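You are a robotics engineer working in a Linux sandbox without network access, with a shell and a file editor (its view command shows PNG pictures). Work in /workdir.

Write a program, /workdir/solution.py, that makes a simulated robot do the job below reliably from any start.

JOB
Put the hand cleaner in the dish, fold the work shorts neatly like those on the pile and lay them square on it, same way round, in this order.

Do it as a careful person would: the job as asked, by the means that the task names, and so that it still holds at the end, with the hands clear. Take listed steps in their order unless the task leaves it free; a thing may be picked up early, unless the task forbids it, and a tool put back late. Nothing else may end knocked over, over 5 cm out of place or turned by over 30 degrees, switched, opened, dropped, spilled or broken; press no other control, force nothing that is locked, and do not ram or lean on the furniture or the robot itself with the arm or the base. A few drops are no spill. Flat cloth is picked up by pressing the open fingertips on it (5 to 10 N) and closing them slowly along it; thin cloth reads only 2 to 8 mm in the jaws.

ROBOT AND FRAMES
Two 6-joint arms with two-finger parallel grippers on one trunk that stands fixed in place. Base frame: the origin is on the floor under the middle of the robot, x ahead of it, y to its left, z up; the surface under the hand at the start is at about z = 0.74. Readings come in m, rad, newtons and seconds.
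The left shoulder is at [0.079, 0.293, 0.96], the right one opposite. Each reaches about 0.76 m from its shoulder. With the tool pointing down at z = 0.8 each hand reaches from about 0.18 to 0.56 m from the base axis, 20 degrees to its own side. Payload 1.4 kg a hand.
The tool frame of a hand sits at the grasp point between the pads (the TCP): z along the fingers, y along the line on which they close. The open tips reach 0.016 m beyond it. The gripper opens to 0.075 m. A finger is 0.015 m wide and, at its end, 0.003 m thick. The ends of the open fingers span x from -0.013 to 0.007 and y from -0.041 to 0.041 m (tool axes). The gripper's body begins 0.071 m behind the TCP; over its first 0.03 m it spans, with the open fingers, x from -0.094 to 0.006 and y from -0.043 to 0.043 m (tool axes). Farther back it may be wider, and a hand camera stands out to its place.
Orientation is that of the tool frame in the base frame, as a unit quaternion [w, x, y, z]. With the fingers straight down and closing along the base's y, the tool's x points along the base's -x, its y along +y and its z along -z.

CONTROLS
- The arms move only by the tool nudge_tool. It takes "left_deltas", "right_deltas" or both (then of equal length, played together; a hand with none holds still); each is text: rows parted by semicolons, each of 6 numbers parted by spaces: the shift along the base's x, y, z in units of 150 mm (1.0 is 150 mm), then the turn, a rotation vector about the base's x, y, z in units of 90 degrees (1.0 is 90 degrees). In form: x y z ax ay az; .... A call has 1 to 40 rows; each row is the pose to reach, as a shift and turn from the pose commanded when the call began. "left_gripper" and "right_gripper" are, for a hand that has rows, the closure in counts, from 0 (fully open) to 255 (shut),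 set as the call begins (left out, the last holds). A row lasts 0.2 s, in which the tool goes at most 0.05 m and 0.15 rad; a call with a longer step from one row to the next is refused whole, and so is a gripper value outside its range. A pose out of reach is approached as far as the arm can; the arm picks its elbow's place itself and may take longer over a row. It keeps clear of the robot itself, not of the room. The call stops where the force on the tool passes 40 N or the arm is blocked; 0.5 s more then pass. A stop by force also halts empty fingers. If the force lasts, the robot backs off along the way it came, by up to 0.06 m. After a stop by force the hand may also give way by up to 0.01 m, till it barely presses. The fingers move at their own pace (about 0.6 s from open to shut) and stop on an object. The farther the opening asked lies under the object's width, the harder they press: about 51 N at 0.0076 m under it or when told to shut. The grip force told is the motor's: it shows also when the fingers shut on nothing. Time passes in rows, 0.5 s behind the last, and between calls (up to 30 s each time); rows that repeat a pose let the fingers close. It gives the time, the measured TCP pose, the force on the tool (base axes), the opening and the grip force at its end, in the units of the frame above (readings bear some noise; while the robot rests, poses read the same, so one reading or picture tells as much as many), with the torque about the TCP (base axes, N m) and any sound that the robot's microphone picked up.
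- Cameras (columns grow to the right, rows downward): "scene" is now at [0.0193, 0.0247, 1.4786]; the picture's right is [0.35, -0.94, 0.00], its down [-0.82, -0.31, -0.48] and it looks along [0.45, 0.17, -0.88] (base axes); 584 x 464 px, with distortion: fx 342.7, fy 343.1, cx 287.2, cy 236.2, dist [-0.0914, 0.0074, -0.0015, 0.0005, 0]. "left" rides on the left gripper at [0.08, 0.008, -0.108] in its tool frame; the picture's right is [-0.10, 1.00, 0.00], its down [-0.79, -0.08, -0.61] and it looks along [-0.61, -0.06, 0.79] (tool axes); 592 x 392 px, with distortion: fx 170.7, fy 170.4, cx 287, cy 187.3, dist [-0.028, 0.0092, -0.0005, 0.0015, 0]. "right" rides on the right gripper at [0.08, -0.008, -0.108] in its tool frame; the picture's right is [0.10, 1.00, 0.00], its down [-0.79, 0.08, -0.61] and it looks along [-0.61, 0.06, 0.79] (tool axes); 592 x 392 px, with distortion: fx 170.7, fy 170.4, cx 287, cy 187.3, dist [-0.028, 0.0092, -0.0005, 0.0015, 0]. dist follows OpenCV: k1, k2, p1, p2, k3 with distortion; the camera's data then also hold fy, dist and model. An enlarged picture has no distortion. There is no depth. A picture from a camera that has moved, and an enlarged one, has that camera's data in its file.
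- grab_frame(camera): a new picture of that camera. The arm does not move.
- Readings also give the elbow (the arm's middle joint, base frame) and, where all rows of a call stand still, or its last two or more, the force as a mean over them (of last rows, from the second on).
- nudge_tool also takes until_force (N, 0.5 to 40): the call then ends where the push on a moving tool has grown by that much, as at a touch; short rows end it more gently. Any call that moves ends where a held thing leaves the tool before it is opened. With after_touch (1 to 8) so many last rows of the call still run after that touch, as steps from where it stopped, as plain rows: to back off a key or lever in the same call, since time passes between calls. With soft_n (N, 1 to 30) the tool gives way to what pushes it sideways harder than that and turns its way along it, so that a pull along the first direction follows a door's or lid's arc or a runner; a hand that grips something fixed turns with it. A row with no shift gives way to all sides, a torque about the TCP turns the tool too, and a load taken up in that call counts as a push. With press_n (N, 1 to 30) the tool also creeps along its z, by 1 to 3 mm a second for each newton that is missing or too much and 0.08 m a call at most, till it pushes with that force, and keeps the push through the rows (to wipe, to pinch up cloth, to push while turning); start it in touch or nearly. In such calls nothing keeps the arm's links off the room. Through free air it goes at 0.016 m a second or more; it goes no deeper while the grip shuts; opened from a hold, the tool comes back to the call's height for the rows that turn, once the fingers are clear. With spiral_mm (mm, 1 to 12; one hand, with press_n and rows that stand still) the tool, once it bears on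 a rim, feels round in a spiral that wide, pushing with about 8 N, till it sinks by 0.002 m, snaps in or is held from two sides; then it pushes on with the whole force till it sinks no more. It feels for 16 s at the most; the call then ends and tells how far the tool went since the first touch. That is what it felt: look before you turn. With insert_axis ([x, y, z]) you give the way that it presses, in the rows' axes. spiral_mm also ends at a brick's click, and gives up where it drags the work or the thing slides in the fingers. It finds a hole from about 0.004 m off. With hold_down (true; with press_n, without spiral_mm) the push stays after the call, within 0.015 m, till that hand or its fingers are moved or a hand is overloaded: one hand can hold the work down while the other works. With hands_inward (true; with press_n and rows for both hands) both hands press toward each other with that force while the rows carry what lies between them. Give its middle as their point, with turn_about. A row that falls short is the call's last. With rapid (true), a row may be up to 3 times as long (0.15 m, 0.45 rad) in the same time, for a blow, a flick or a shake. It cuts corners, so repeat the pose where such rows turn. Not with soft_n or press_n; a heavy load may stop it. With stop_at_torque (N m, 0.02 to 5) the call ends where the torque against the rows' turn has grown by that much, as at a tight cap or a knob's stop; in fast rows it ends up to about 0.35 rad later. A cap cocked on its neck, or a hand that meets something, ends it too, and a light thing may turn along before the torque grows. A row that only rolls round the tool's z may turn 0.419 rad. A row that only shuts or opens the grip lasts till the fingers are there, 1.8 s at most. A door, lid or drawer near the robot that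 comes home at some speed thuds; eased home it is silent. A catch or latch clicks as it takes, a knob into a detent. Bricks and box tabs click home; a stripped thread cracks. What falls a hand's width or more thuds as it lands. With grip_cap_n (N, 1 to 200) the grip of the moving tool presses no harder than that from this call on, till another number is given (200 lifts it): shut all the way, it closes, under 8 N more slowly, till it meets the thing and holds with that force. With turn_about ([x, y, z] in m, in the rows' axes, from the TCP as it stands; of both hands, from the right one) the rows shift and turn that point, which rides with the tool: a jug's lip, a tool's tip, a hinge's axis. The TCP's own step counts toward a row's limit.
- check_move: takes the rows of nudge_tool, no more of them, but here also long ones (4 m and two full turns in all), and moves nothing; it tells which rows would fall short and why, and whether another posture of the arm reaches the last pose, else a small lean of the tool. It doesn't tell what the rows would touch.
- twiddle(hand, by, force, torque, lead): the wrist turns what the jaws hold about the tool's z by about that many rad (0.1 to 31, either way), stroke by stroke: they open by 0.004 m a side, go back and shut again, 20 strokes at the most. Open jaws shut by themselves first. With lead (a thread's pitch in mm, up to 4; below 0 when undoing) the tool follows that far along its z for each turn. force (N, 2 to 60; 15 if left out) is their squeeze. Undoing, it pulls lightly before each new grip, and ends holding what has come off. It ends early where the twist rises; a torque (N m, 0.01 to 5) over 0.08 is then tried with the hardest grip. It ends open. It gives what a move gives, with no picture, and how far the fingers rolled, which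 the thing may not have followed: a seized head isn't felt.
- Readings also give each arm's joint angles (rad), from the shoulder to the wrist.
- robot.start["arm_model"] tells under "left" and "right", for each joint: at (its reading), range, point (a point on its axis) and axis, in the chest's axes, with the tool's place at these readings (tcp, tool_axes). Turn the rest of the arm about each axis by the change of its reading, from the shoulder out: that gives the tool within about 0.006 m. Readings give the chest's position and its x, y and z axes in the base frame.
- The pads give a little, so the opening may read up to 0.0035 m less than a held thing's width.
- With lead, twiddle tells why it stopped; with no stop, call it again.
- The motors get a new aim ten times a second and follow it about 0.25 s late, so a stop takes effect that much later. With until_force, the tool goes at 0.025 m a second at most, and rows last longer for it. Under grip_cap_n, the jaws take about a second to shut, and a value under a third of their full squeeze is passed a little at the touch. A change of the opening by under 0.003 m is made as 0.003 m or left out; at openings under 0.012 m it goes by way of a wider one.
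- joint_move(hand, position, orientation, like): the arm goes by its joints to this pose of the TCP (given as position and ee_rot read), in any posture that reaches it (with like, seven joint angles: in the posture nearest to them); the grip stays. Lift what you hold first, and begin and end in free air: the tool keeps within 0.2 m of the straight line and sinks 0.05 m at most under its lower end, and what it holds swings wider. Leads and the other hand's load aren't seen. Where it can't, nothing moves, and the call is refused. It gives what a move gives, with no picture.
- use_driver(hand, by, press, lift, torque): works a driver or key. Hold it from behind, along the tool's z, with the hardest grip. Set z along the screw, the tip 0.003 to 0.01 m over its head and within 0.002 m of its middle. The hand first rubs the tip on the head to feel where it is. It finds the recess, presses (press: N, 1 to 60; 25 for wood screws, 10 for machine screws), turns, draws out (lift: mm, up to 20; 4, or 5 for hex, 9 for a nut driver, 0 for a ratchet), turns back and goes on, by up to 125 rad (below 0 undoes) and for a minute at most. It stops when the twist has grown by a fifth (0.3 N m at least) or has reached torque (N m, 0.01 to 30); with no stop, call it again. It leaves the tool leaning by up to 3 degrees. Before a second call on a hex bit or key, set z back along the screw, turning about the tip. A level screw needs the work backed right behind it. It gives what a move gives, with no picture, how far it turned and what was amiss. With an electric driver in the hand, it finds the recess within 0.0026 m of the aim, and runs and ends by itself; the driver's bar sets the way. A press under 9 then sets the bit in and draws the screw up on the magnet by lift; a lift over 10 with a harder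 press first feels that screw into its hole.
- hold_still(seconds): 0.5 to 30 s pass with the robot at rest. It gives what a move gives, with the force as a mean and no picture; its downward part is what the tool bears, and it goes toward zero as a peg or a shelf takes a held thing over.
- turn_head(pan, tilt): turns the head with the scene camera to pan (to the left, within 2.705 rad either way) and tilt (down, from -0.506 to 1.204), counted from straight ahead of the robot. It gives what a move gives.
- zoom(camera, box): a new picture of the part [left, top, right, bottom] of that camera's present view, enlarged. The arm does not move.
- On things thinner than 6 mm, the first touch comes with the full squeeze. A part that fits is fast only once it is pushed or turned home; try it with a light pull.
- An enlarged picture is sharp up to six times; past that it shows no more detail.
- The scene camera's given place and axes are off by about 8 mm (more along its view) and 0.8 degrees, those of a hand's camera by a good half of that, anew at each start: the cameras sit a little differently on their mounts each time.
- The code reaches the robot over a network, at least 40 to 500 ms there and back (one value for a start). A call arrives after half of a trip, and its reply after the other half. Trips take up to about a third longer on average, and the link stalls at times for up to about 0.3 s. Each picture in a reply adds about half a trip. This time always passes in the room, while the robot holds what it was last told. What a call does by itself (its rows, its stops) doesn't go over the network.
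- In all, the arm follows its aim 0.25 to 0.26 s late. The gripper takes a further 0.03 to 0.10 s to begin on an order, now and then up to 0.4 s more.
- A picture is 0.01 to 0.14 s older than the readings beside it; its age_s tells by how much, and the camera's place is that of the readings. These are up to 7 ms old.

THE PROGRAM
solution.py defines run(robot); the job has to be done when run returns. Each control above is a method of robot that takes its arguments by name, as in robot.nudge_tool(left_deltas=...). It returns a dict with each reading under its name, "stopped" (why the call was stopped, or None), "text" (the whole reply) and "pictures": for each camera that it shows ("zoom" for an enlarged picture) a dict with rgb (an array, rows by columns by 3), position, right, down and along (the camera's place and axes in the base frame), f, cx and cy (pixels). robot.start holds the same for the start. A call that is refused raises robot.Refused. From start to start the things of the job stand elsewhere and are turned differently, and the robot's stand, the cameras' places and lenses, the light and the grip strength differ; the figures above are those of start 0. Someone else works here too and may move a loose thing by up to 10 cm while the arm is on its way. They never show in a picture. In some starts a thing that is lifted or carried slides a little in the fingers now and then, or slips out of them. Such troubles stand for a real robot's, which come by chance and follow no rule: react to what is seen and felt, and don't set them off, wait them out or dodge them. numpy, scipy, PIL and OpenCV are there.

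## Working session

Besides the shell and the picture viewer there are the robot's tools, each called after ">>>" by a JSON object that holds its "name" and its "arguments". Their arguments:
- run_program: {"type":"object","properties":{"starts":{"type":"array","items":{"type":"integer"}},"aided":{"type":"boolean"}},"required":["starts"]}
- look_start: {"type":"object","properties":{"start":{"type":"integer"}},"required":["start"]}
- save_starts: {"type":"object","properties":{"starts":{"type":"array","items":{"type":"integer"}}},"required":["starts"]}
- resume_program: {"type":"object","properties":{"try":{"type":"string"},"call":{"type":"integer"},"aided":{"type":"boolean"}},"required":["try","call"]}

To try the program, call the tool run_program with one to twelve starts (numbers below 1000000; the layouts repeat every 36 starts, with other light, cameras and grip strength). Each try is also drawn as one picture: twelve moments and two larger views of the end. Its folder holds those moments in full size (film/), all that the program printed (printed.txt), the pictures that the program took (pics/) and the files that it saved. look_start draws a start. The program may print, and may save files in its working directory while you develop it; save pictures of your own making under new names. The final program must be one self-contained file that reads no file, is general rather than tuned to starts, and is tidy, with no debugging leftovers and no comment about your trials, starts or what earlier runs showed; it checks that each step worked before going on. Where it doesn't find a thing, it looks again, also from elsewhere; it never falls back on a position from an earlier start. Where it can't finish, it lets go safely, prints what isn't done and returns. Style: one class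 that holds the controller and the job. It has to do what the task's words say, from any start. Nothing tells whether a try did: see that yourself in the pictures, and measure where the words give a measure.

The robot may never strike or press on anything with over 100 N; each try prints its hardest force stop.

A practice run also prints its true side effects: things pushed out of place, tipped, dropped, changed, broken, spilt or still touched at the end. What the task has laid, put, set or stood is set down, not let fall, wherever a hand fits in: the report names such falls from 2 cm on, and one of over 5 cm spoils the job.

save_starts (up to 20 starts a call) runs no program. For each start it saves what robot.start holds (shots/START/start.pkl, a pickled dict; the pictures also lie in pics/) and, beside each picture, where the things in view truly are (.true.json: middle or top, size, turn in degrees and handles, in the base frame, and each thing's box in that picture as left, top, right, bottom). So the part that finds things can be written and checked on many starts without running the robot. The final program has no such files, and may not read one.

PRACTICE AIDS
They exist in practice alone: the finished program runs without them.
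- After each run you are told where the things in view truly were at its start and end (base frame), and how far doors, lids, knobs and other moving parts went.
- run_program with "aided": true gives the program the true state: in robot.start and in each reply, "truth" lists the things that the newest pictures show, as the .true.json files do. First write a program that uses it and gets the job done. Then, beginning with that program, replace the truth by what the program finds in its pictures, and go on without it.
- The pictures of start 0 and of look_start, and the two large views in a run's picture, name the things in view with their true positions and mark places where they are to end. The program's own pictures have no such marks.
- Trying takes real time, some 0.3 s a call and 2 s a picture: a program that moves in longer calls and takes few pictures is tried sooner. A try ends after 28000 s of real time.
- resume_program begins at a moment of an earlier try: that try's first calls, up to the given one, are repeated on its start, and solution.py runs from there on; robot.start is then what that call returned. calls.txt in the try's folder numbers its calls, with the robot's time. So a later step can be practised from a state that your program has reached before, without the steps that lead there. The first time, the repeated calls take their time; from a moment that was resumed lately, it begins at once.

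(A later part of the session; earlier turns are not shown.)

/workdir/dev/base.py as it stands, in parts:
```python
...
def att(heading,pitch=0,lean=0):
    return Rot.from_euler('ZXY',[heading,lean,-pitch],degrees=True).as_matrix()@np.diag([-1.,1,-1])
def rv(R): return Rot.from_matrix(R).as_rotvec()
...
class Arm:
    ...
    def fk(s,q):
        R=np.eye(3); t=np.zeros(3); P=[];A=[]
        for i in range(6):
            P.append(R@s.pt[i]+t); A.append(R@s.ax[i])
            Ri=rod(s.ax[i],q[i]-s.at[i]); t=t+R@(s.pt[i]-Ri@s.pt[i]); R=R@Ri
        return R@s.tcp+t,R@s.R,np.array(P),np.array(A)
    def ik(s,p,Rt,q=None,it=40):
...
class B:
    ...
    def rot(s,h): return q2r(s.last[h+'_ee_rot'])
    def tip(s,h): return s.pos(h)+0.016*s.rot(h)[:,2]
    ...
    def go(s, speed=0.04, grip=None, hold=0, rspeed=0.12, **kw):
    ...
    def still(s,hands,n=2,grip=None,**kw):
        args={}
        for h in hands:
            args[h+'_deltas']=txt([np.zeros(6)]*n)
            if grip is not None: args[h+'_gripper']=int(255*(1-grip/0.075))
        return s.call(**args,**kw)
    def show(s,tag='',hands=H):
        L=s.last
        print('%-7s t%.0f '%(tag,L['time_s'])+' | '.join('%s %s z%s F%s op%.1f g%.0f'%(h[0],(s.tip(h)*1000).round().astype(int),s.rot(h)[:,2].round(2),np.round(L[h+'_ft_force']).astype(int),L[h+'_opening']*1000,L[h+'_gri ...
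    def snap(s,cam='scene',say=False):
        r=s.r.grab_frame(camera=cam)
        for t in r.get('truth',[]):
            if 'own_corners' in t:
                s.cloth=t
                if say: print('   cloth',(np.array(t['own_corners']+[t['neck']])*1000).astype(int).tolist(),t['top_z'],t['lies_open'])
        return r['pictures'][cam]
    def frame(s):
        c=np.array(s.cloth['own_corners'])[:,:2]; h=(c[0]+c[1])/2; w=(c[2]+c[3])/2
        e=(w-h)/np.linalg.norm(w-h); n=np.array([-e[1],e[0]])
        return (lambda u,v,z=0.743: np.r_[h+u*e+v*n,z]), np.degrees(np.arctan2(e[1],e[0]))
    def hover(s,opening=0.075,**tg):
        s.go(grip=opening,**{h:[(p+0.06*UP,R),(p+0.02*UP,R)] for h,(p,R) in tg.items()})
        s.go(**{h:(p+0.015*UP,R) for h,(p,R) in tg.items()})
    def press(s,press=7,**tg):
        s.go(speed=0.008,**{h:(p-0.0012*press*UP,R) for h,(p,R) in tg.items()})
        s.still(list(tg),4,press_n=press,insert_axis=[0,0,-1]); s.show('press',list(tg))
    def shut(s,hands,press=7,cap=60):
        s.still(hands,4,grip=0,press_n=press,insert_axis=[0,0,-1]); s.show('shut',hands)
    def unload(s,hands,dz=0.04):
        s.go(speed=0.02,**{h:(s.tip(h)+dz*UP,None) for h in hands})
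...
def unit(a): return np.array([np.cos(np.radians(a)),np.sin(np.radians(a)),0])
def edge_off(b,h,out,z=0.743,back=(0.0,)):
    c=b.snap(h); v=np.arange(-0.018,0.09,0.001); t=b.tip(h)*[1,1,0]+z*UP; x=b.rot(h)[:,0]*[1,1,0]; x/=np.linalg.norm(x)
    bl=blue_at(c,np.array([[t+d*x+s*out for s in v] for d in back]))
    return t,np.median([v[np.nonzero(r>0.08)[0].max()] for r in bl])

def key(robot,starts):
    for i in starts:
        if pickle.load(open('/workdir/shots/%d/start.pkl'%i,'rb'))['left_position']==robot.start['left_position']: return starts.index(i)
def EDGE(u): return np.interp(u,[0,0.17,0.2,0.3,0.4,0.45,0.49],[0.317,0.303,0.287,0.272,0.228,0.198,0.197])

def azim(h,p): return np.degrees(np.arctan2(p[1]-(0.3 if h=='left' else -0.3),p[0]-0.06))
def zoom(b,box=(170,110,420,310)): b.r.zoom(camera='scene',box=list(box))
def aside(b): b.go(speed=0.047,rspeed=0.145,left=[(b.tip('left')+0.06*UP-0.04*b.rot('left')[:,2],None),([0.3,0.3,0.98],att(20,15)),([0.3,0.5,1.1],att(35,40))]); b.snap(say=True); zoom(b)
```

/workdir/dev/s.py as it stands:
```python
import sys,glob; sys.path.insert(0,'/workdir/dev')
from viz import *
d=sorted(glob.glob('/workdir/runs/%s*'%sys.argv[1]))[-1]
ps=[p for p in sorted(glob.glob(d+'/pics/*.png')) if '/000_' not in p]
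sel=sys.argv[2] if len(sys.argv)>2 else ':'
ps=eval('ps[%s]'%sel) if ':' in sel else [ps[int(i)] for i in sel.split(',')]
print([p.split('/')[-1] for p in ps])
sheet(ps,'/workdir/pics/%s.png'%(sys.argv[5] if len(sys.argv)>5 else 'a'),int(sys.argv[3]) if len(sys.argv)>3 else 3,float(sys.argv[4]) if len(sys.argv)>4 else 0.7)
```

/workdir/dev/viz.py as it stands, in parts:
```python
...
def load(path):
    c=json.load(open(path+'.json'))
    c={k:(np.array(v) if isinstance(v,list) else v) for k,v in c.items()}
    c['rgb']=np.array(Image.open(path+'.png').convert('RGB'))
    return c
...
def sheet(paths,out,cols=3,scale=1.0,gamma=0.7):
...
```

```bash
cd /workdir && cut -c1-330 runs/013_start2/printed.txt
```

```text
t -> every row is in reach
dict_keys(['stopped', 'text', 'every row is in reach', 'truth', 'pictures'])
R hd-90 y-0.38 ln0 -> right hand would fall short: row 11, 12, 13, 14, 15, 16, 17 (row 11: the arm would meet the robot's body; short by 0.007 m and 0.0 rad; no clear posture reaches the last pose from here)
R hd-90 y-0.38 ln20 -> right hand would fall short: row 14, 15, 16, 17 (row 14: the arm would meet the robot's body; short by 0.013 m and 0.0 rad; no clear posture reaches the last pose from here)
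R hd-90 y-0.48 ln0 -> every row is in reach
R hd-90 y-0.48 ln20 -> every row is in reach
R hd75 y-0.38 ln0 -> right hand would fall short: row 11, 12, 13, 14, 15, 16, 17 (row 11: the arm would meet the robot's body; short by 0.006 m and 0.0 rad; no clear posture reaches the last pose from here)
R hd75 y-0.38 ln20 -> right hand would fall short: row 14, 15, 16, 17 (row 14: the arm would meet the robot's body; short by 0.013 m and 0.0 rad; no clear posture reaches the last pose from here)
R hd75 y-0.48 ln0 -> right hand would fall short: row 13, 14, 15, 16, 17 (row 13: the arm would meet the robot's body; short by 0.011 m and 0.0 rad; no clear posture reaches the last pose from here)
R hd75 y-0.48 ln20 -> right hand would fall short: row 16, 17 (row 16: the arm would meet the robot's body; short by 0.009 m and 0.0 rad; no clear posture reaches the last pose from here; it does with the tool turned by [0.227, 0.471, 0.0] rad about the base axes)
L y-0.15 ln0 -> left hand would fall short: row 11, 12, 13, 14, 15, 16, 17 (row 11: the arm would meet the robot's body; short by 0.007 m and 0.0 rad; no clear posture reaches the last pose from here) / right hand would fall short: row 2, 3, 4, 5, 6, 7, 8, 9, 10, 11, 12, 13, 14, 15, 16, 17 (row 2: joint 4 at its end (1 is at the
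L y-0.15 ln20 -> left hand would fall short: row 3, 4, 5, 6, 14, 15, 16, 17 (row 3: joint 4 at its end (1 is at the shoulder); short by 0.086 m and 0.0 rad; no clear posture reaches the last pose from here) / right hand would fall short: row 2, 3, 4, 5, 6, 7, 8, 9, 10, 11, 12, 13, 14, 15, 16, 17 (row 2: joint 4 at its end (1 is 
L y-0.26 ln0 -> left hand would fall short: row 3, 11, 12, 13, 14, 15, 16, 17 (row 3: the arm is stretched; short by 0.003 m and 0.0 rad; no clear posture reaches the last pose from here) / right hand would fall short: row 2, 3, 4, 5, 6, 7, 8, 9, 10, 11, 12, 13, 14, 15, 16, 17 (row 2: joint 4 at its end (1 is at the shoulder); s
L y-0.26 ln20 -> left hand would fall short: row 2, 3, 4, 5, 6, 7, 8, 9, 10, 13, 14, 15, 16, 17 (row 2: the arm can't take that pose from this posture; short by 0.028 m and 0.087 rad; no clear posture reaches the last pose from here) / right hand would fall short: row 2, 3, 4, 5, 6, 7, 8, 9, 10, 11, 12, 13, 14, 15, 16, 17 (row 2
```

```bash
cd /workdir && cat >> dev/base.py <<'E'
from scipy.optimize import least_squares
def soft(arm,p,Rt,q0=None):
    lo=arm.rng[:,0]+0.06; hi=arm.rng[:,1]-0.06; hi[2]=2.8
    q0=np.clip(arm.at if q0 is None else q0,lo+1e-3,hi-1e-3)
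    memo={}
    def both(q):
        k=q.tobytes()
        if k not in memo:
            x,R,P,A=arm.fk(q); x=x+0.016*R[:,2]
            memo.clear(); memo[k]=(np.r_[(x-p)*200,rv(R@Rt.T)],np.r_[np.cross(A,x-P).T*200,A.T],x,R)
        return memo[k]
    q0=arm.ik(p-0.016*Rt[:,2],Rt,q0,12)[0]; q0=np.clip(q0,lo+1e-3,hi-1e-3)
    q=least_squares(lambda q:both(q)[0],q0,lambda q:both(q)[1],bounds=(lo,hi),max_nfev=60,xtol=1e-4,ftol=1e-4).x
    return both(q)[2],both(q)[3],q
def softpath(b,h,poses):
    q=np.array(b.last[h+'_joint angles'])[J]; out=[]
    for p,R in poses:
        x,R2,q=soft(b.arm[h],np.array(p,float),R,q); out.append((x,R2))
        d=np.degrees(np.linalg.norm(rv(R2@R.T)))
        if np.linalg.norm(x-p)>0.004: print('   soft miss',h,np.round(p,3),np.round(x,3),round(d))
    return out
def sgo(b,**kw):
    for h in H:
        if h in kw: kw[h]=softpath(b,h,kw[h] if isinstance(kw[h],list) else [kw[h]])
    return b.go(**kw)
def truth(start,name): 
    import json
    return [t for t in json.load(open('/workdir/shots/%d/pics/000_scene.true.json'%start))['things'] if t['name']==name]
E
cat dev/base.py > solution.py && cat >> solution.py <<'E'
def run(robot):
    b=B(robot); st=2
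    b.cloth=truth(st,'blue work shorts')[0]; P,a=b.frame()
    jar=np.array(truth(st,'hand cleaner')[0]['centre']); dish=np.array(truth(st,'dish')[0]['top'])
    pl=max(truth(st,'folded blue shorts'),key=lambda t:t['centre'][2]); pa=pl['yaw']+90; E,N=unit(pa),unit(pa+90)
    Q=lambda u,v,z: np.r_[pl['centre'][:2],z]+(u-0.139)*E+(v+0.158)*N
    R=att(0,48); g=jar+0.008*UP+0.016*R[:,2]
    sgo(b,grip=0.075,right=[([0.36,-0.32,1.0],att(0,45)),(g-0.07*R[:,2]+0.02*UP,R)]); b.snap('right')
    b.go(speed=0.02,right=(g,R)); b.show('at',['right']); b.snap('right')
    b.still(['right'],5,grip=0); b.show('grip',['right'])
    R2=att(azim('right',dish),48); d=dish+0.034*UP+0.016*R2[:,2]
    sgo(b,right=[(g+0.06*UP,R),(d+0.07*UP,R2)]); b.snap('right'); b.show('over',['right'])
    sgo(b,speed=0.015,right=(d+0.002*UP,R2)); b.show('down',['right']); b.snap('right')
    b.still(['right'],3,grip=0.075)
    sgo(b,right=[(d-0.06*R2[:,2]+0.04*UP,R2),([0.45,-0.15,0.92],att(-30,10))])
    L=(P(0.21,-0.04),att(-87)); Rr=(P(0.21,-0.255),att(-75))
    sgo(b,speed=0.047,rspeed=0.145,left=[([0.35,0.35,0.95],att(-30,10)),(L[0]+0.1*UP,L[1])],right=[([0.45,-0.1,0.9],att(-60)),(Rr[0]+0.1*UP,Rr[1])])
    b.hover(left=L,right=Rr); b.snap('left'); b.snap('right'); b.snap()
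    b.press(12,left=L,right=Rr); b.shut(H,12); b.unload(H)
    tl,tr=b.tip('left'),b.tip('right')
    sgo(b,speed=0.03,left=[(np.r_[tl[:2],z],att(-90)) for z in (0.85,0.95,1.06)],right=[(np.r_[tr[:2],z],att(-80)) for z in (0.85,0.95,1.06)])
    b.show('hung'); b.snap(say=True); zoom(b,(200,100,500,340))
    w=np.linalg.norm(tl-tr)
    path=[(0.34,1.05),(0.27,1.0),(0.20,0.94),(0.13,0.87),(0.07,0.81),(0.03,0.782)]
    sgo(b,speed=0.03,left=[(Q(0.34,-0.04,1.07),att(-90,10))],right=[(Q(0.34,-0.04-w,1.07),att(-90))])
    b.show('over'); b.snap(say=True)
    sgo(b,speed=0.02,left=[(Q(u,-0.04,z),att(-90,15)) for u,z in path],right=[(Q(u,-0.04-w,z),att(-90)) for u,z in path])
    b.show('laid'); b.snap(say=True); b.snap('left'); b.snap('right')
    b.still(H,2,grip=0.03)
    sgo(b,speed=0.02,**{h:(b.tip(h)+0.06*UP+[0.01,0,0],b.rot(h)) for h in H})
    sgo(b,speed=0.047,rspeed=0.145,left=[([0.35,-0.1,0.92],att(-70,10)),([0.38,0.2,1.0],att(-20,25))],right=[([0.36,-0.4,0.92],att(-60)),([0.38,-0.36,1.2],att(-10,70))])
    b.snap(say=True); zoom(b,(360,190,540,360))
E
```

```text
(no output)
```

>>> {"name": "resume_program", "arguments": {"try": "009_start2", "call": 21, "aided": true}}

```text
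start 2: the program ran to its end; ended at 75 s after 35 calls; force stops 0; side effects: none; picture: runs/014_start2/film.png
truly, at the start (base frame, m): hand cleaner middle [0.371, -0.301, 0.798], turned -89.0 degrees; dish top [0.72, -0.162, 0.744], turned -78.0 degrees; blue work shorts middle [0.468, 0.24, 0.743], its own corners (two of the hem, then the upper outer ends) [[0.214, 0.544, 0.746], [0.247, -0.089, 0.746], [0.72, 0.054, 0.747], [0.699, 0.447, 0.751]], the middle of its top edge [0.71, 0.252, 0.742], 100% lying open; folded blue shorts middle [0.376, -0.344, 0.764], turned -88.0 degrees; folded blue shorts middle [0.356, -0.347, 0.748], turned -90.0 degrees
truly, at the end (base frame, m): hand cleaner middle [0.727, -0.167, 0.77], turned -77.0 degrees; dish top [0.72, -0.162, 0.744], turned -78.0 degrees; blue work shorts middle [0.358, -0.299, 0.785], its own corners (two of the hem, then the upper outer ends) [[0.365, -0.387, 0.773], [0.462, -0.44, 0.774], [0.527, -0.356, 0.777], [0.503, -0.339, 0.814]], the middle of its top edge [0.511, -0.162, 0.779], 31% lying open; folded blue shorts middle [0.376, -0.344, 0.764], turned -88.0 degrees
at      t32 r [ 372 -302  788] z[ 0.73  0.   -0.68] F[-3  0  3] op75.0 g0
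grip    t34 r [ 375 -302  790] z[ 0.74 -0.   -0.67] F[-3  0  1] op52.8 g60
over    t37 r [ 736 -164  846] z[ 0.74  0.14 -0.66] F[-10  -3   0] op52.8 g60
down    t39 r [ 731 -159  766] z[ 0.72  0.15 -0.68] F[ 0 -1  1] op52.8 g60
press   t52 l [444 198 742] z[-0.    0.01 -1.  ] F[-3  1 12] op74.8 g1 | r [458 -10 743] z[ 0.01  0.04 -1.  ] F[-9 -5  9] op74.6 g0
shut    t55 l [445 200 740] z[ 0.01  0.02 -1.  ] F[-4  0 14] op6.6 g51 | r [471   1 742] z[ 0.05  0.09 -0.99] F[-5 -3 14] op5.1 g38
hung    t59 l [ 436  194 1050] z[ 0.2  -0.09 -0.98] F[-4  1 -7] op6.6 g50 | r [ 450  -15 1036] z[ 0.2   0.14 -0.97] F[-6 -2 -8] op4.8 g37
   cloth [[377, 2, 873], [422, -39, 841], [470, 58, 789], [510, 78, 828], [483, 231, 804]] 1.081 0.11
   ! right hand out of reach, approached as far as the arm can: row 15 (row 15: the arm can't take that pose from this posture; short by 0.011 m and 0.0 rad)
over    t63 l [ 572 -211 1035] z[ 0.57 -0.74 -0.37] F[ 7 -8 -3] op6.4 g48 | r [ 574 -410 1080] z[ 0.5  -0.1  -0.86] F[-1  2 -2] op4.8 g38
   cloth [[505, -400, 907], [563, -449, 885], [589, -351, 830], [620, -321, 866], [638, -226, 840]] 1.101 0.1
laid    t69 l [ 273 -232  835] z[ 0.12 -0.39 -0.91] F[-3 11 -1] op6.2 g48 | r [ 283 -441  787] z[ 0.04 -0.01 -1.  ] F[ 6 -1  1] op4.8 g37
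   cloth [[365, -387, 773], [462, -440, 774], [526, -356, 778], [500, -339, 817], [511, -163, 782]] 0.865 0.28
   cloth [[365, -387, 773], [462, -440, 774], [527, -356, 777], [503, -339, 814], [511, -162, 779]] 0.821 0.31
```

```bash
cd /workdir && python dev/s.py 014_start2 : 4 0.7
```

```text
['027_scene.png', '029_right.png', '031_right.png', '035_right.png', '037_right.png', '045_left.png', '046_right.png', '047_scene.png', '054_scene.png', '055_zoom.png', '057_scene.png', '060_scene.png', '061_left.png', '062_right.png', '067_scene.png', '068_zoom.png']
```

View /workdir/pics/a.png

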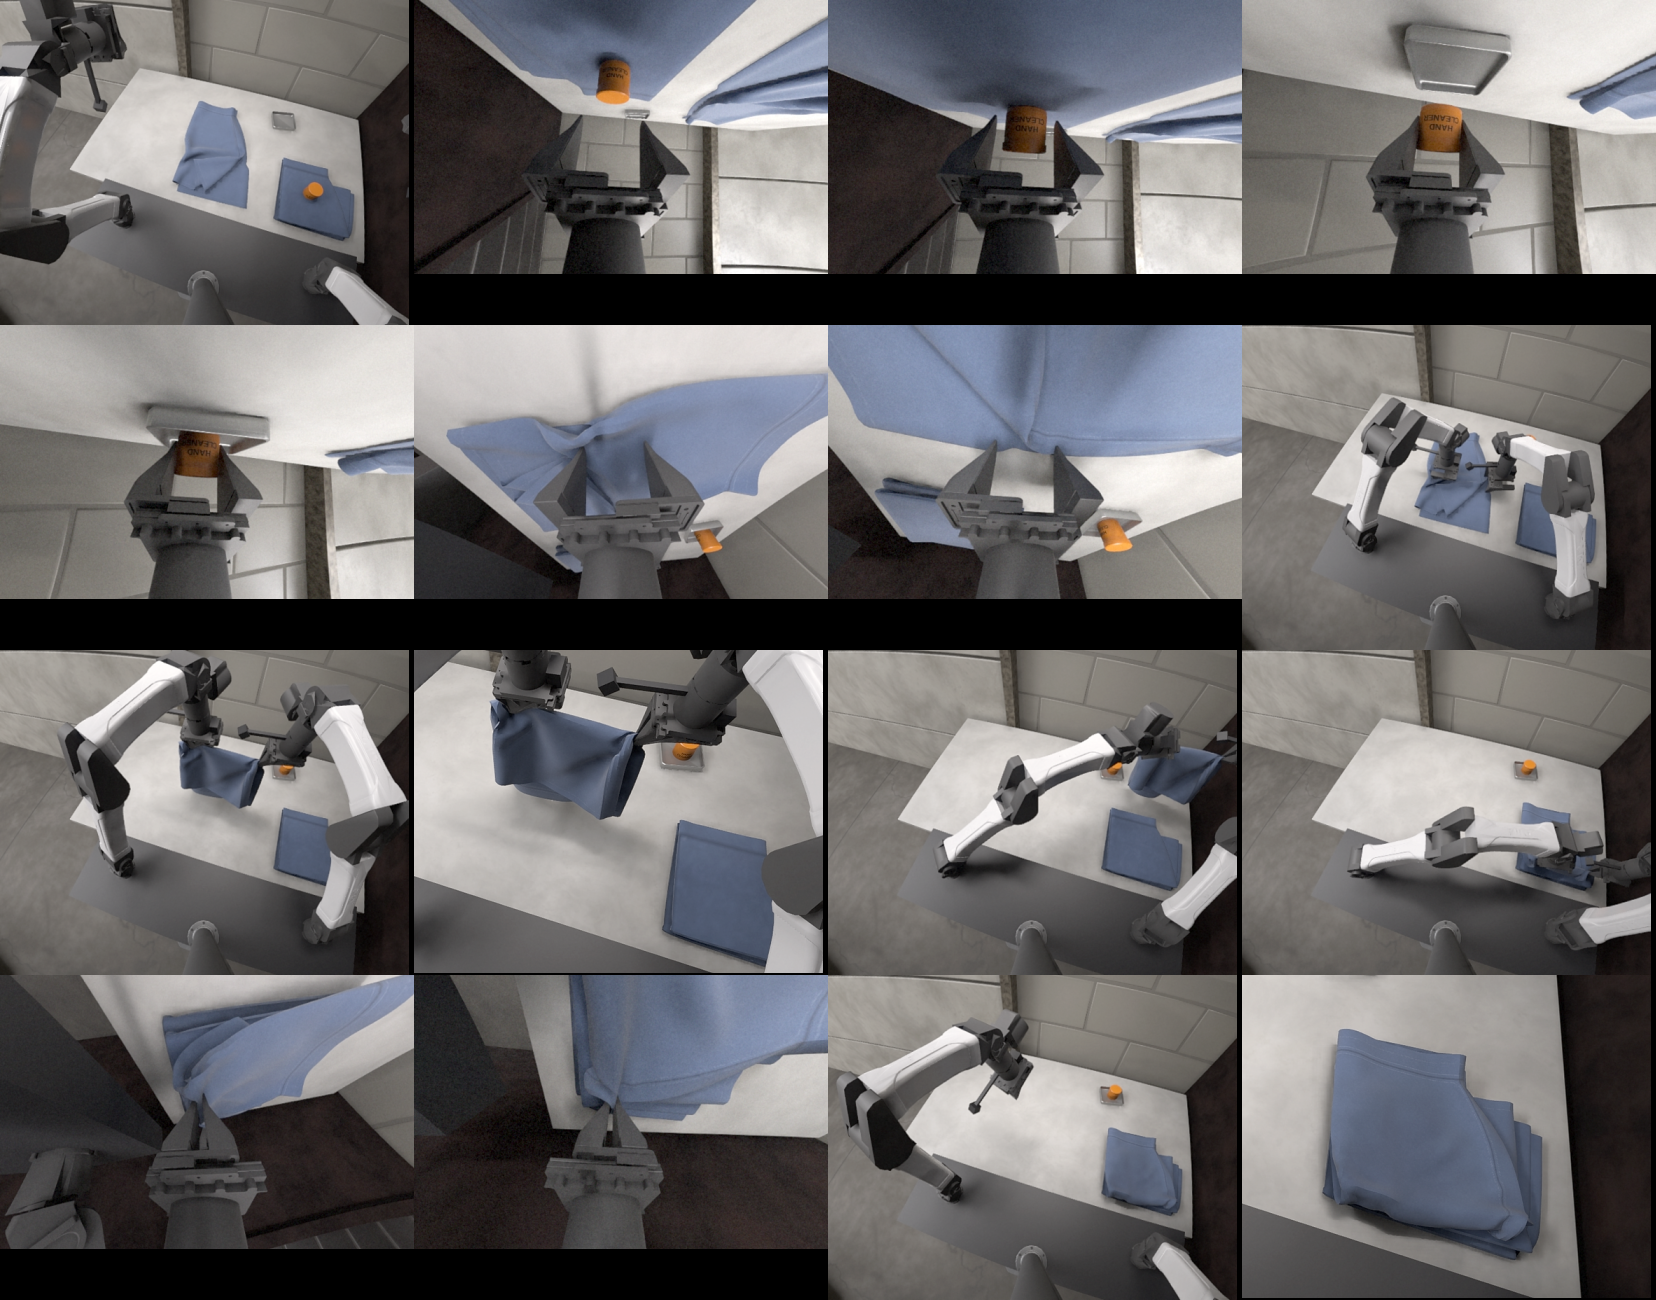

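```bash
cd /workdir && python dev/s.py 014_start2 9,15 2 1.3
```

```text
['055_zoom.png', '068_zoom.png']
```

View /workdir/pics/a.png

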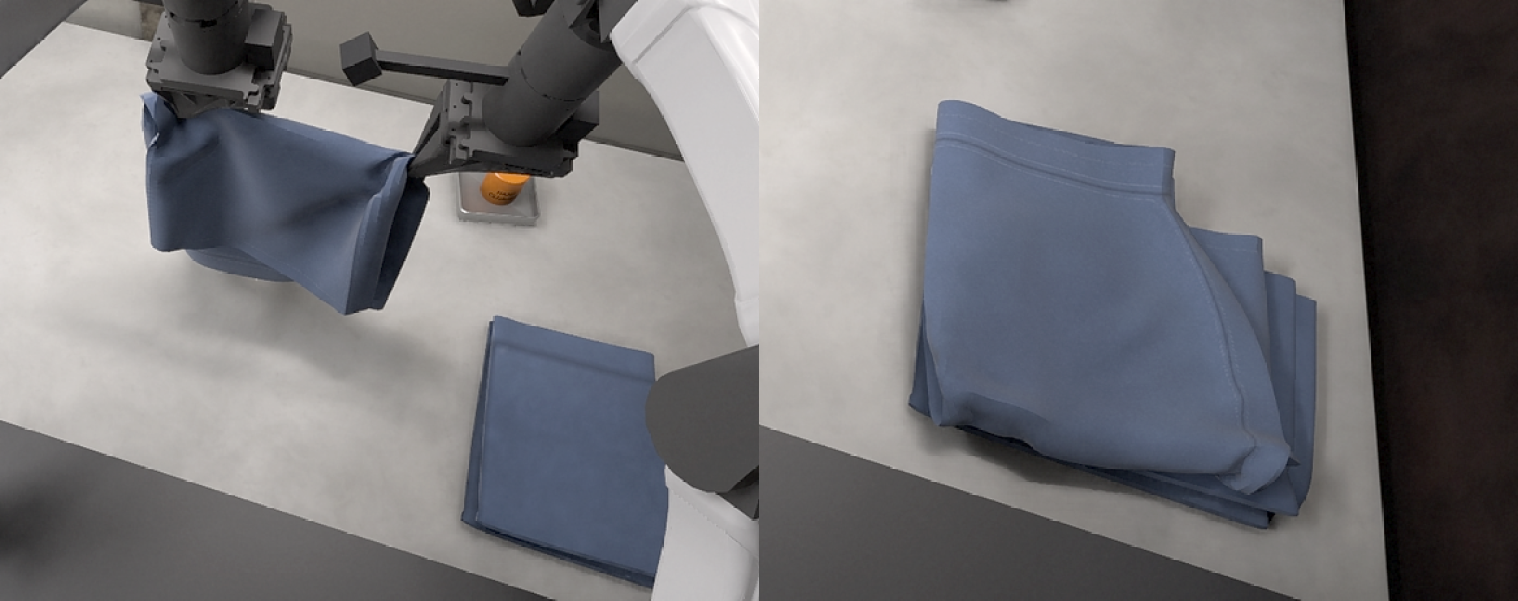

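```bash
cd /workdir && tail -n +130 runs/011_start2/solution.py | tail -32; cat runs/011_start2/calls.txt runs/011_start2/printed.txt; python dev/s.py 011_start2 : 4 0.7
```

```text
            tg[h]=[(np.r_[0.06+(t[0]-0.06)*0.9 if t[0]>0.35 else t[0],t[1],max(t[2],0.86)],None),([0.36,0.34*k,1.0],att(8*k,25)),([0.40,0.36*k,1.2],att(10*k,70))]
        s.go(speed=0.047,rspeed=0.145,**tg)
def unit(a): return np.array([np.cos(np.radians(a)),np.sin(np.radians(a)),0])
def edge_off(b,h,out,z=0.743,back=(0.0,)):
    c=b.snap(h); v=np.arange(-0.018,0.09,0.001); t=b.tip(h)*[1,1,0]+z*UP; x=b.rot(h)[:,0]*[1,1,0]; x/=np.linalg.norm(x)
    bl=blue_at(c,np.array([[t+d*x+s*out for s in v] for d in back]))
    return t,np.median([v[np.nonzero(r>0.08)[0].max()] for r in bl])

def key(robot,starts):
    for i in starts:
        if pickle.load(open('/workdir/shots/%d/start.pkl'%i,'rb'))['left_position']==robot.start['left_position']: return starts.index(i)
def EDGE(u): return np.interp(u,[0,0.17,0.2,0.3,0.4,0.45,0.49],[0.317,0.303,0.287,0.272,0.228,0.198,0.197])
def run(robot):
    b=B(robot)
    u,hh={0.3116:(0.11,0.11),0.3522:(0.11,0.23),0.3103:(0.16,0.18),0.3353:(0.06,0.16)}[robot.start['left_position'][0]]
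    b.cloth=[t for t in robot.start['truth'] if 'neck' in t][0]
    P,a=b.frame(); e,n=unit(a),unit(a+90); w=EDGE(u)
    L=(P(u,w-0.01),att(a+88))
    b.go(grip=0.036,speed=0.047,rspeed=0.145,left=[(L[0]+0.1*UP,L[1])],right=[([0.36,-0.34,1.0],att(-8,25))])
    b.go(left=(L[0]+0.012*UP,L[1]))
    t,d=edge_off(b,'left',n,back=(0,)); print('edge',u,hh,t.round(3),d)
    L=(t+(d-0.010)*n,L[1])
    b.press(9,left=L); b.shut(['left'],9); b.unload(['left'])
    path=[]
    for th in np.radians([35,60,90,120,145,165]):
        p=P(u,(w-0.01)*np.cos(th),0.748+hh*np.sin(th)); az=np.degrees(np.arctan2(p[1]-0.3,p[0]-0.06))
        path.append((p,att(min(a+88,az+108))))
    path.append((P(u,-w+0.015,0.762),path[-1][1]))
    b.go(speed=0.03,left=path); b.show('laid',['left'])
    b.still(['left'],2,grip=0.03)
    b.go(speed=0.047,rspeed=0.145,left=[(b.tip('left')+0.06*UP,None),([0.3,0.2,0.98],att(20,15)),([0.3,0.5,1.1],att(35,40))]); b.snap(say=True)
    robot.zoom(camera='scene',box=[170,110,420,310])
1 2.9 s nudge_tool
2 4.0 s nudge_tool
3 4.1 s grab_frame
4 5.5 s nudge_tool
5 6.9 s nudge_tool
6 9.1 s nudge_tool
7 10.2 s nudge_tool
8 15.6 s nudge_tool
9 16.8 s nudge_tool
10 20.8 s nudge_tool
11 20.8 s grab_frame
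12 20.9 s zoom
edge 0.11 0.11 [0.33  0.535 0.743] -0.0019999999999999844
press   t7 l [329 530 743] z[ 0.    0.01 -1.  ] F[-3  0 11] op36.1 g0
shut    t9 l [330 529 743] z[ 0.01  0.   -1.  ] F[-3  0 10] op2.4 g44
laid    t16 l [357 -53 768] z[ 0.    0.02 -1.  ] F[0 4 1] op2.4 g44
   cloth [[344, 25, 762], [249, -102, 742], [718, 56, 745], [593, 204, 762], [696, 227, 767]] 0.778 0.49
['003_left.png', '014_scene.png', '015_zoom.png']
```

View /workdir/pics/a.png

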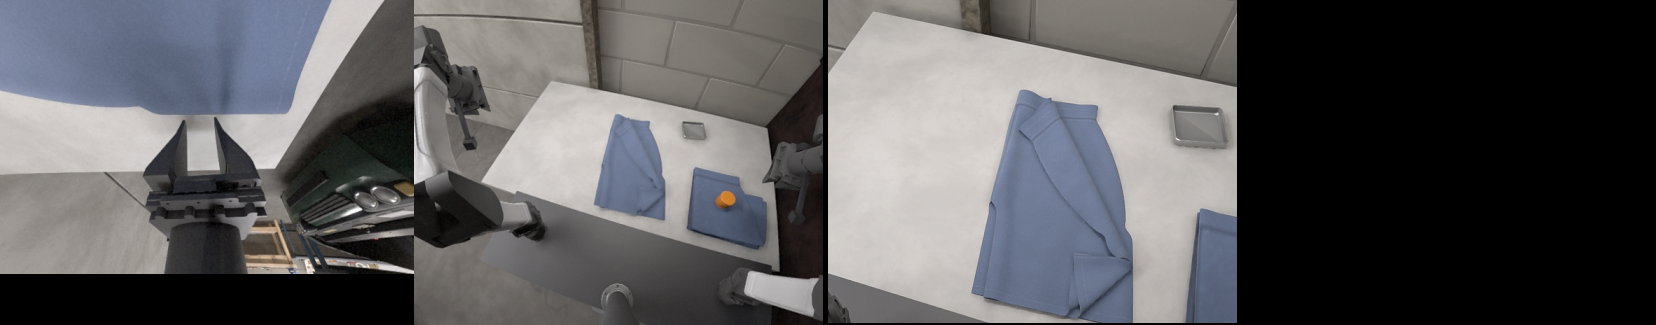

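```bash
cd /workdir && cat runs/011_start{3,6,8}/printed.txt; python - <<'E'
import sys; sys.path.insert(0,'dev')
from viz import *
import glob
sheet([sorted(glob.glob('runs/%s/pics/*zoom.png'%r))[-1] for r in ('011_start2','011_start6','011_start8','010_start2')],'pics/a.png',2,1.1)
E
```

```text
edge 0.11 0.23 [0.331 0.537 0.743] -0.0019999999999999844
press   t8 l [331 531 743] z[ 0.01  0.01 -1.  ] F[-1  5 11] op36.0 g0
shut    t15 l [335 529 743] z[ 0.02  0.   -1.  ] F[ 0  4 13] op0.0 g11
   ! stopped in row 3 (left hand): the held thing left the tool; the commanded pose is now the measured one
laid    t24 l [358 -63 771] z[ 0.   -0.02 -1.  ] F[0 0 2] op0.0 g11
   cloth [[225, 548, 744], [247, -90, 744], [720, 54, 745], [698, 448, 749], [710, 253, 742]] 0.757 1.0
edge 0.16 0.18 [0.379 0.532 0.743] 0.004000000000000021
press   t7 l [378 529 741] z[ 0.  0. -1.] F[0 2 9] op36.1 g1
shut    t13 l [381 526 740] z[ 0.02 -0.01 -1.  ] F[-2  0 12] op6.3 g6
laid    t20 l [406 -48 772] z[ 0.    0.02 -1.  ] F[-2  4  1] op2.5 g53
   cloth [[430, 82, 761], [248, -91, 743], [718, 61, 745], [519, 234, 762], [695, 223, 770]] 0.786 0.49
edge 0.06 0.16 [0.279 0.536 0.743] 0.02700000000000004
press   t8 l [275 538 740] z[ 0.   -0.05 -1.  ] F[-3 -4 11] op36.0 g0
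shut    t10 l [276 539 739] z[ 0.01 -0.06 -1.  ] F[-1 -2 12] op3.4 g57
laid    t18 l [310 -48 770] z[ 0.02  0.04 -1.  ] F[-4  8  2] op3.4 g57
   cloth [[283, 29, 761], [252, -100, 742], [716, 70, 745], [495, 327, 750], [675, 264, 748]] 0.783 0.56
```

View /workdir/pics/a.png

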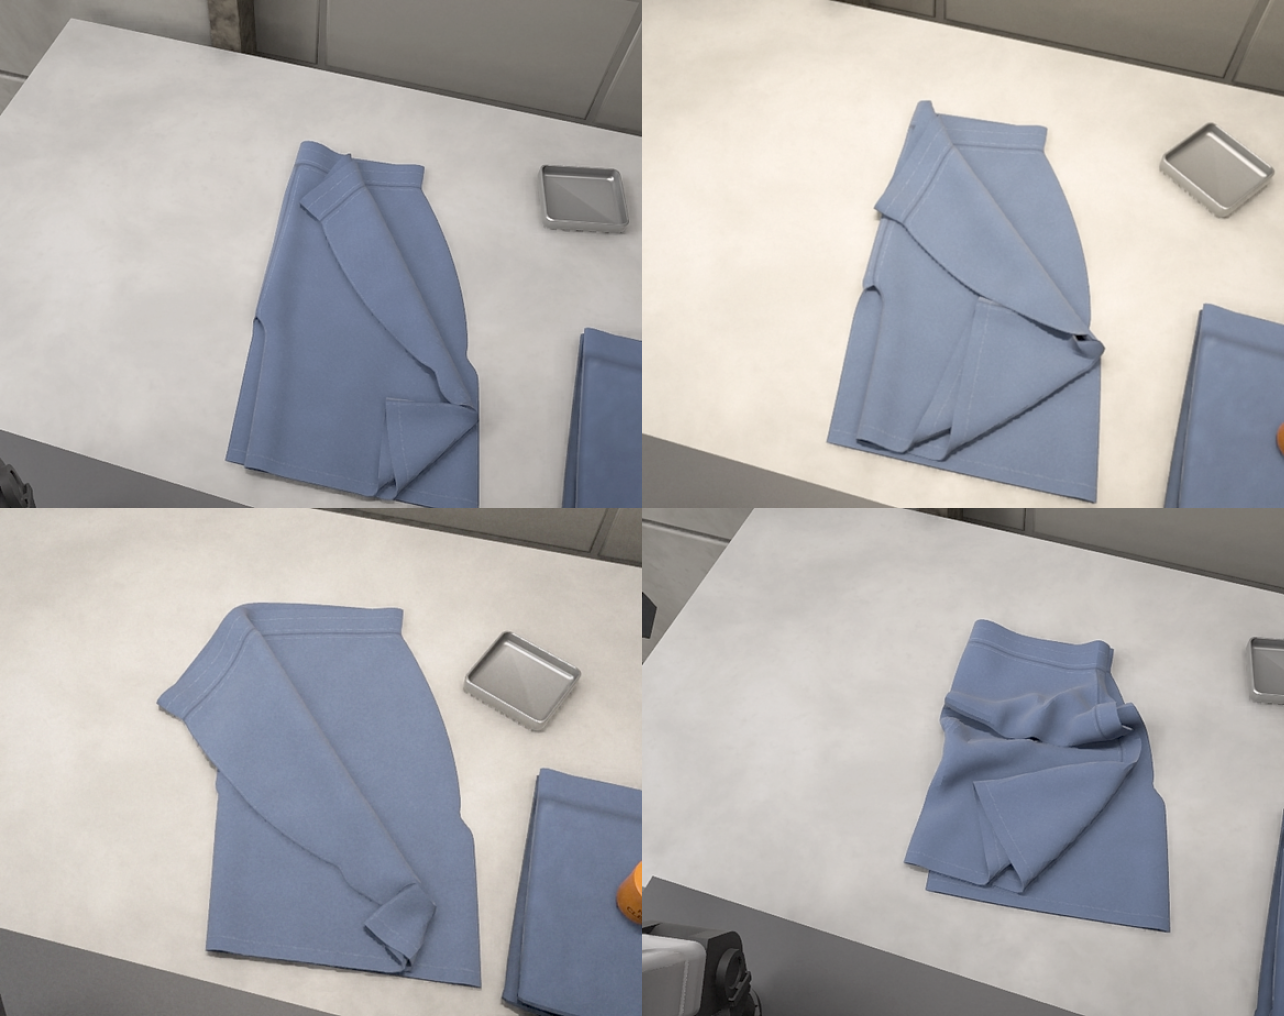

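```bash
cd /workdir && cat runs/011_start8/calls.txt | tail -3; cat dev/base.py > solution.py && cat >> solution.py <<'E'
def run(robot):
    b=B(robot); st=8
    b.cloth=truth(st,'blue work shorts')[0]; P,a=b.frame(); b.snap(say=True)
    c=np.array(b.cloth['own_corners']); neck=np.array(b.cloth['neck']); k=c[3]
    v=(k-neck)*[1,1,0]; v/=np.linalg.norm(v); hd=np.degrees(np.arctan2(v[1],v[0]))-90; u=unit(hd)
    p=k-0.05*u-0.022*v; p[2]=0.743
    L=(p,att(hd,20))
    sgo(b,grip=0.04,speed=0.047,rspeed=0.145,left=[([0.35,0.35,0.95],att(40,15)),(p+0.08*UP,L[1])])
    b.go(left=(p+0.012*UP,L[1]))
    t,d=edge_off(b,'left',v); print('edge',t,d)
    L=(t+(d-0.024)*v,L[1])
    b.press(9,left=L); b.shut(['left'],9); b.unload(['left']); b.snap('left')
    q=c[2]-0.05*unit(a)+0.008*unit(a+90)
    path=[(p+(q-p)*(1-np.cos(th))/2+(0.11*np.sin(th)+0.015)*UP,att(hd+(a-hd)*th/np.pi,20+15*th/np.pi,15*th/np.pi)) for th in np.radians([45,70,95,120,145,165,180])]
    sgo(b,speed=0.025,left=path); b.show('laid',['left']); b.snap('left'); b.snap(say=True); print(q)
    b.still(['left'],2,grip=0.04)
    aside(b)
E
```

```text
10 22.9 s nudge_tool
11 23.0 s grab_frame
12 23.3 s zoom
```

>>> {"name": "resume_program", "arguments": {"try": "011_start8", "call": 10, "aided": true}}

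```text
start 8: the program ran to its end; ended at 46 s after 16 calls; force stops 0; side effects: none; picture: runs/015_start8/film.png
truly, at the start (base frame, m): hand cleaner middle [0.371, -0.239, 0.798], turned -90.0 degrees; dish top [0.637, -0.09, 0.744], turned -113.0 degrees; blue work shorts middle [0.468, 0.24, 0.743], its own corners (two of the hem, then the upper outer ends) [[0.214, 0.544, 0.746], [0.247, -0.089, 0.746], [0.72, 0.054, 0.747], [0.699, 0.447, 0.751]], the middle of its top edge [0.71, 0.252, 0.742], 100% lying open; folded blue shorts middle [0.375, -0.283, 0.764], turned -89.0 degrees; folded blue shorts middle [0.355, -0.286, 0.748], turned -92.0 degrees; dish middle [0.637, -0.09, 0.75], turned -113.0 degrees
truly, at the end (base frame, m): hand cleaner middle [0.371, -0.239, 0.798], turned -90.0 degrees; dish top [0.637, -0.09, 0.744], turned -113.0 degrees; blue work shorts middle [0.487, 0.099, 0.747], its own corners (two of the hem, then the upper outer ends) [[0.293, 0.047, 0.757], [0.259, -0.099, 0.743], [0.728, 0.057, 0.744], [0.72, 0.061, 0.773]], the middle of its top edge [0.704, 0.243, 0.757], 50% lying open; folded blue shorts middle [0.375, -0.283, 0.764], turned -89.0 degrees; folded blue shorts middle [0.355, -0.286, 0.748], turned -92.0 degrees
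   cloth [[283, 29, 761], [252, -100, 742], [716, 70, 745], [495, 327, 750], [675, 264, 748]] 0.783 0.56
edge [0.50352449 0.2734872  0.743     ] 0.03300000000000004
press   t30 l [502 275 746] z[ 0.13  0.33 -0.94] F[ 2 -1  9] op40.1 g0
shut    t33 l [509 273 746] z[ 0.16  0.32 -0.93] F[-4  0 12] op3.7 g57
laid    t39 l [653  87 747] z[ 0.62  0.21 -0.75] F[-5  3 -5] op3.7 g57
   cloth [[280, 47, 755], [256, -100, 743], [723, 61, 745], [695, 112, 800], [696, 247, 758]] 0.804 0.5
[0.66567385 0.07559272 0.745     ]
   ! stopped in row 17 (left hand): the arm was blocked; the commanded pose is now the measured one
   cloth [[293, 47, 757], [259, -99, 743], [728, 57, 744], [720, 61, 773], [704, 243, 757]] 0.785 0.5
```

```bash
cd /workdir && python dev/s.py "" : 3 0.85
```

```text
['016_scene.png', '019_left.png', '026_left.png', '029_left.png', '030_scene.png', '034_scene.png', '035_zoom.png']
```

View /workdir/pics/a.png

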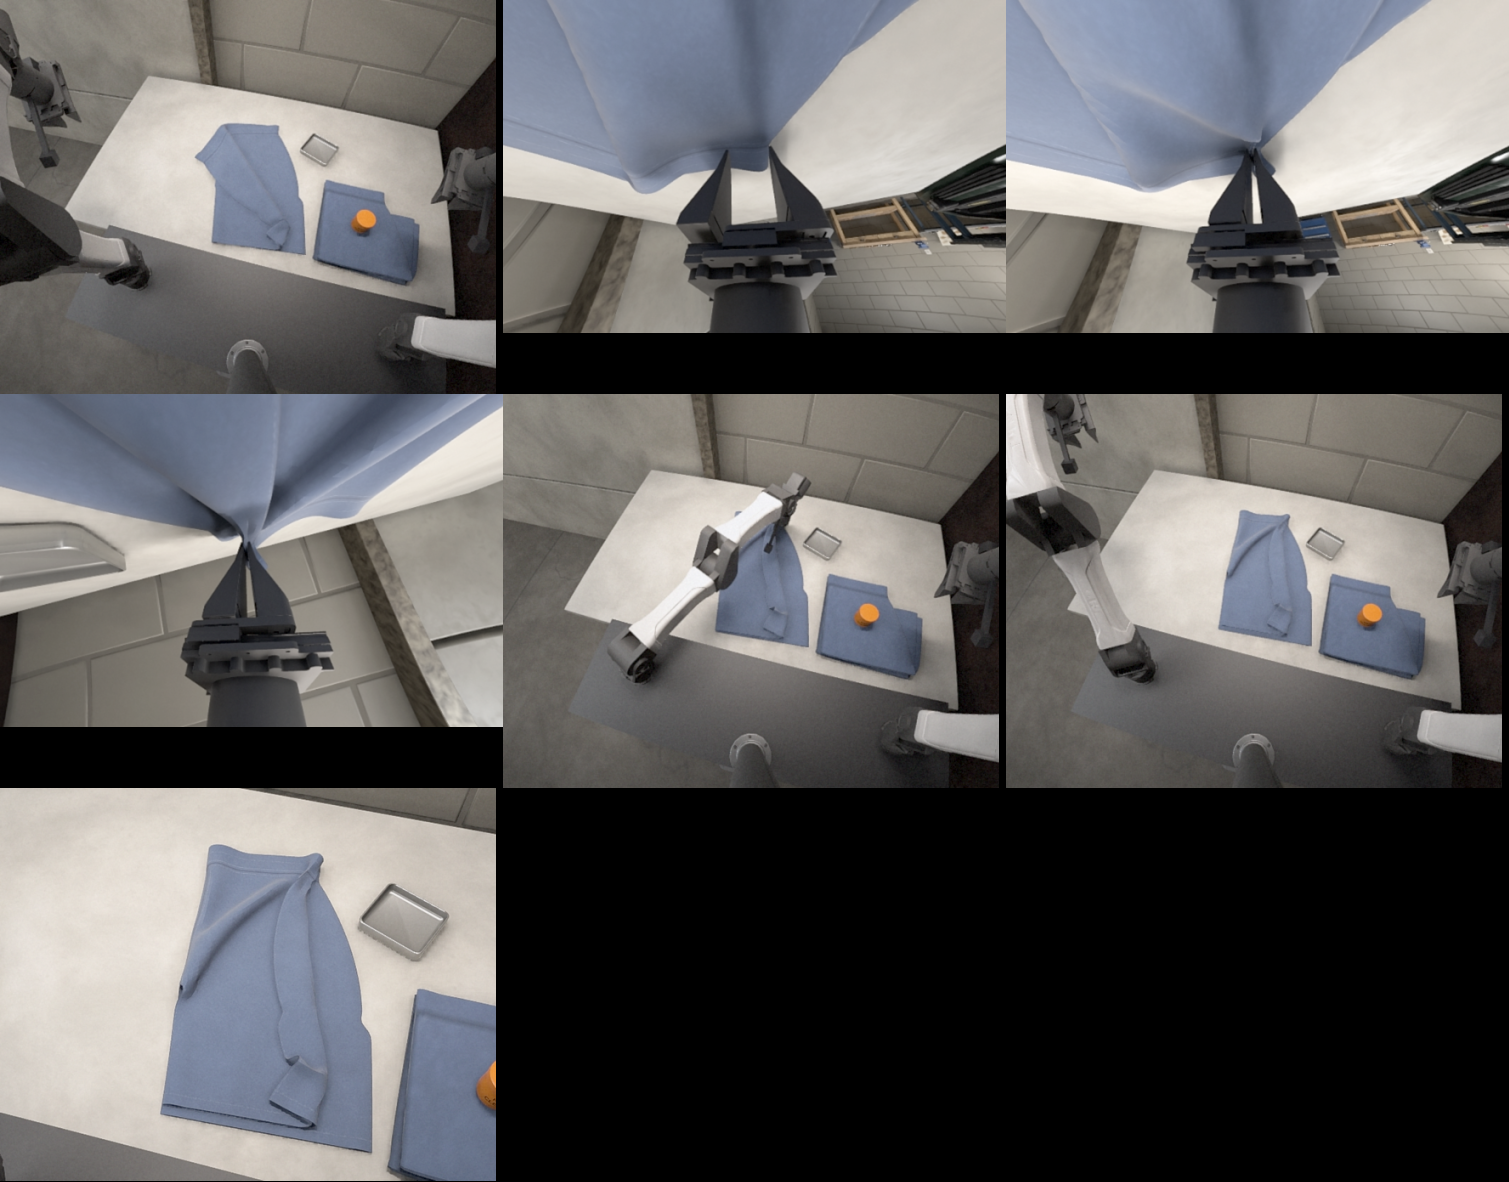

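```bash
cd /workdir && sed -i 's/(\[0.3,0.3,0.98\],att(20,15)),(\[0.3,0.5,1.1\],att(35,40))\]); b.snap/([0.36,0.34,0.98],att(10,20)),([0.36,0.48,1.1],att(30,45))]); b.snap/' dev/base.py && cat dev/base.py > solution.py && cat >> solution.py <<'E'
def run(robot):
    b=B(robot)
    u,op,hh,ln=[(0.12,0.036,0.11,35),(0.06,0.036,0.11,35),(0.12,0.06,0.11,35),(0.12,0.036,0.22,35)][key(robot,[2,3,6,8])]
    b.cloth=[t for t in robot.start['truth'] if 'neck' in t][0]
    P,a=b.frame(); e,n=unit(a),unit(a+90); w=EDGE(u); ins=op/2+0.008
    L=(P(u,w-ins),att(a))
    b.go(grip=op,speed=0.047,rspeed=0.145,left=[(L[0]+0.1*UP,L[1])],right=[([0.36,-0.34,1.0],att(-8,25))])
    b.go(left=(L[0]+0.012*UP,L[1]))
    t,d=edge_off(b,'left',n,back=(0,)); print('edge',u,hh,t.round(3),d)
    L=(t+(d-ins)*n,L[1])
    b.press(9,left=L); b.shut(['left'],9); b.unload(['left'],0.03)
    path=[(P(u,(w-ins)*np.cos(th)-0.01*th/np.pi,0.755+hh*np.sin(th)),att(a,0,ln*min(1,th/0.8))) for th in np.radians([30,45,60,90,120,145,165,180])]
    sgo(b,speed=0.03,left=path[:3]); b.snap()
    sgo(b,speed=0.03,left=path[3:]); b.show('laid',['left'])
    b.still(['left'],2,grip=0.03)
    aside(b)
E
cat dev/last.py
```

```text
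import sys,glob,os; sys.path.insert(0,'/workdir/dev')
from viz import *
n=int(sys.argv[1]); pat=sys.argv[2] if len(sys.argv)>2 else 'zoom'
ds=sorted(glob.glob('/workdir/runs/*'),key=os.path.getmtime)[-n:]
print([d.split('/')[-1] for d in ds])
sheet([sorted(glob.glob(d+'/pics/*%s.png'%pat))[-1] for d in ds],'/workdir/pics/a.png',int(sys.argv[3]) if len(sys.argv)>3 else 2,float(sys.argv[4]) if len(sys.argv)>4 else 0.8)
```

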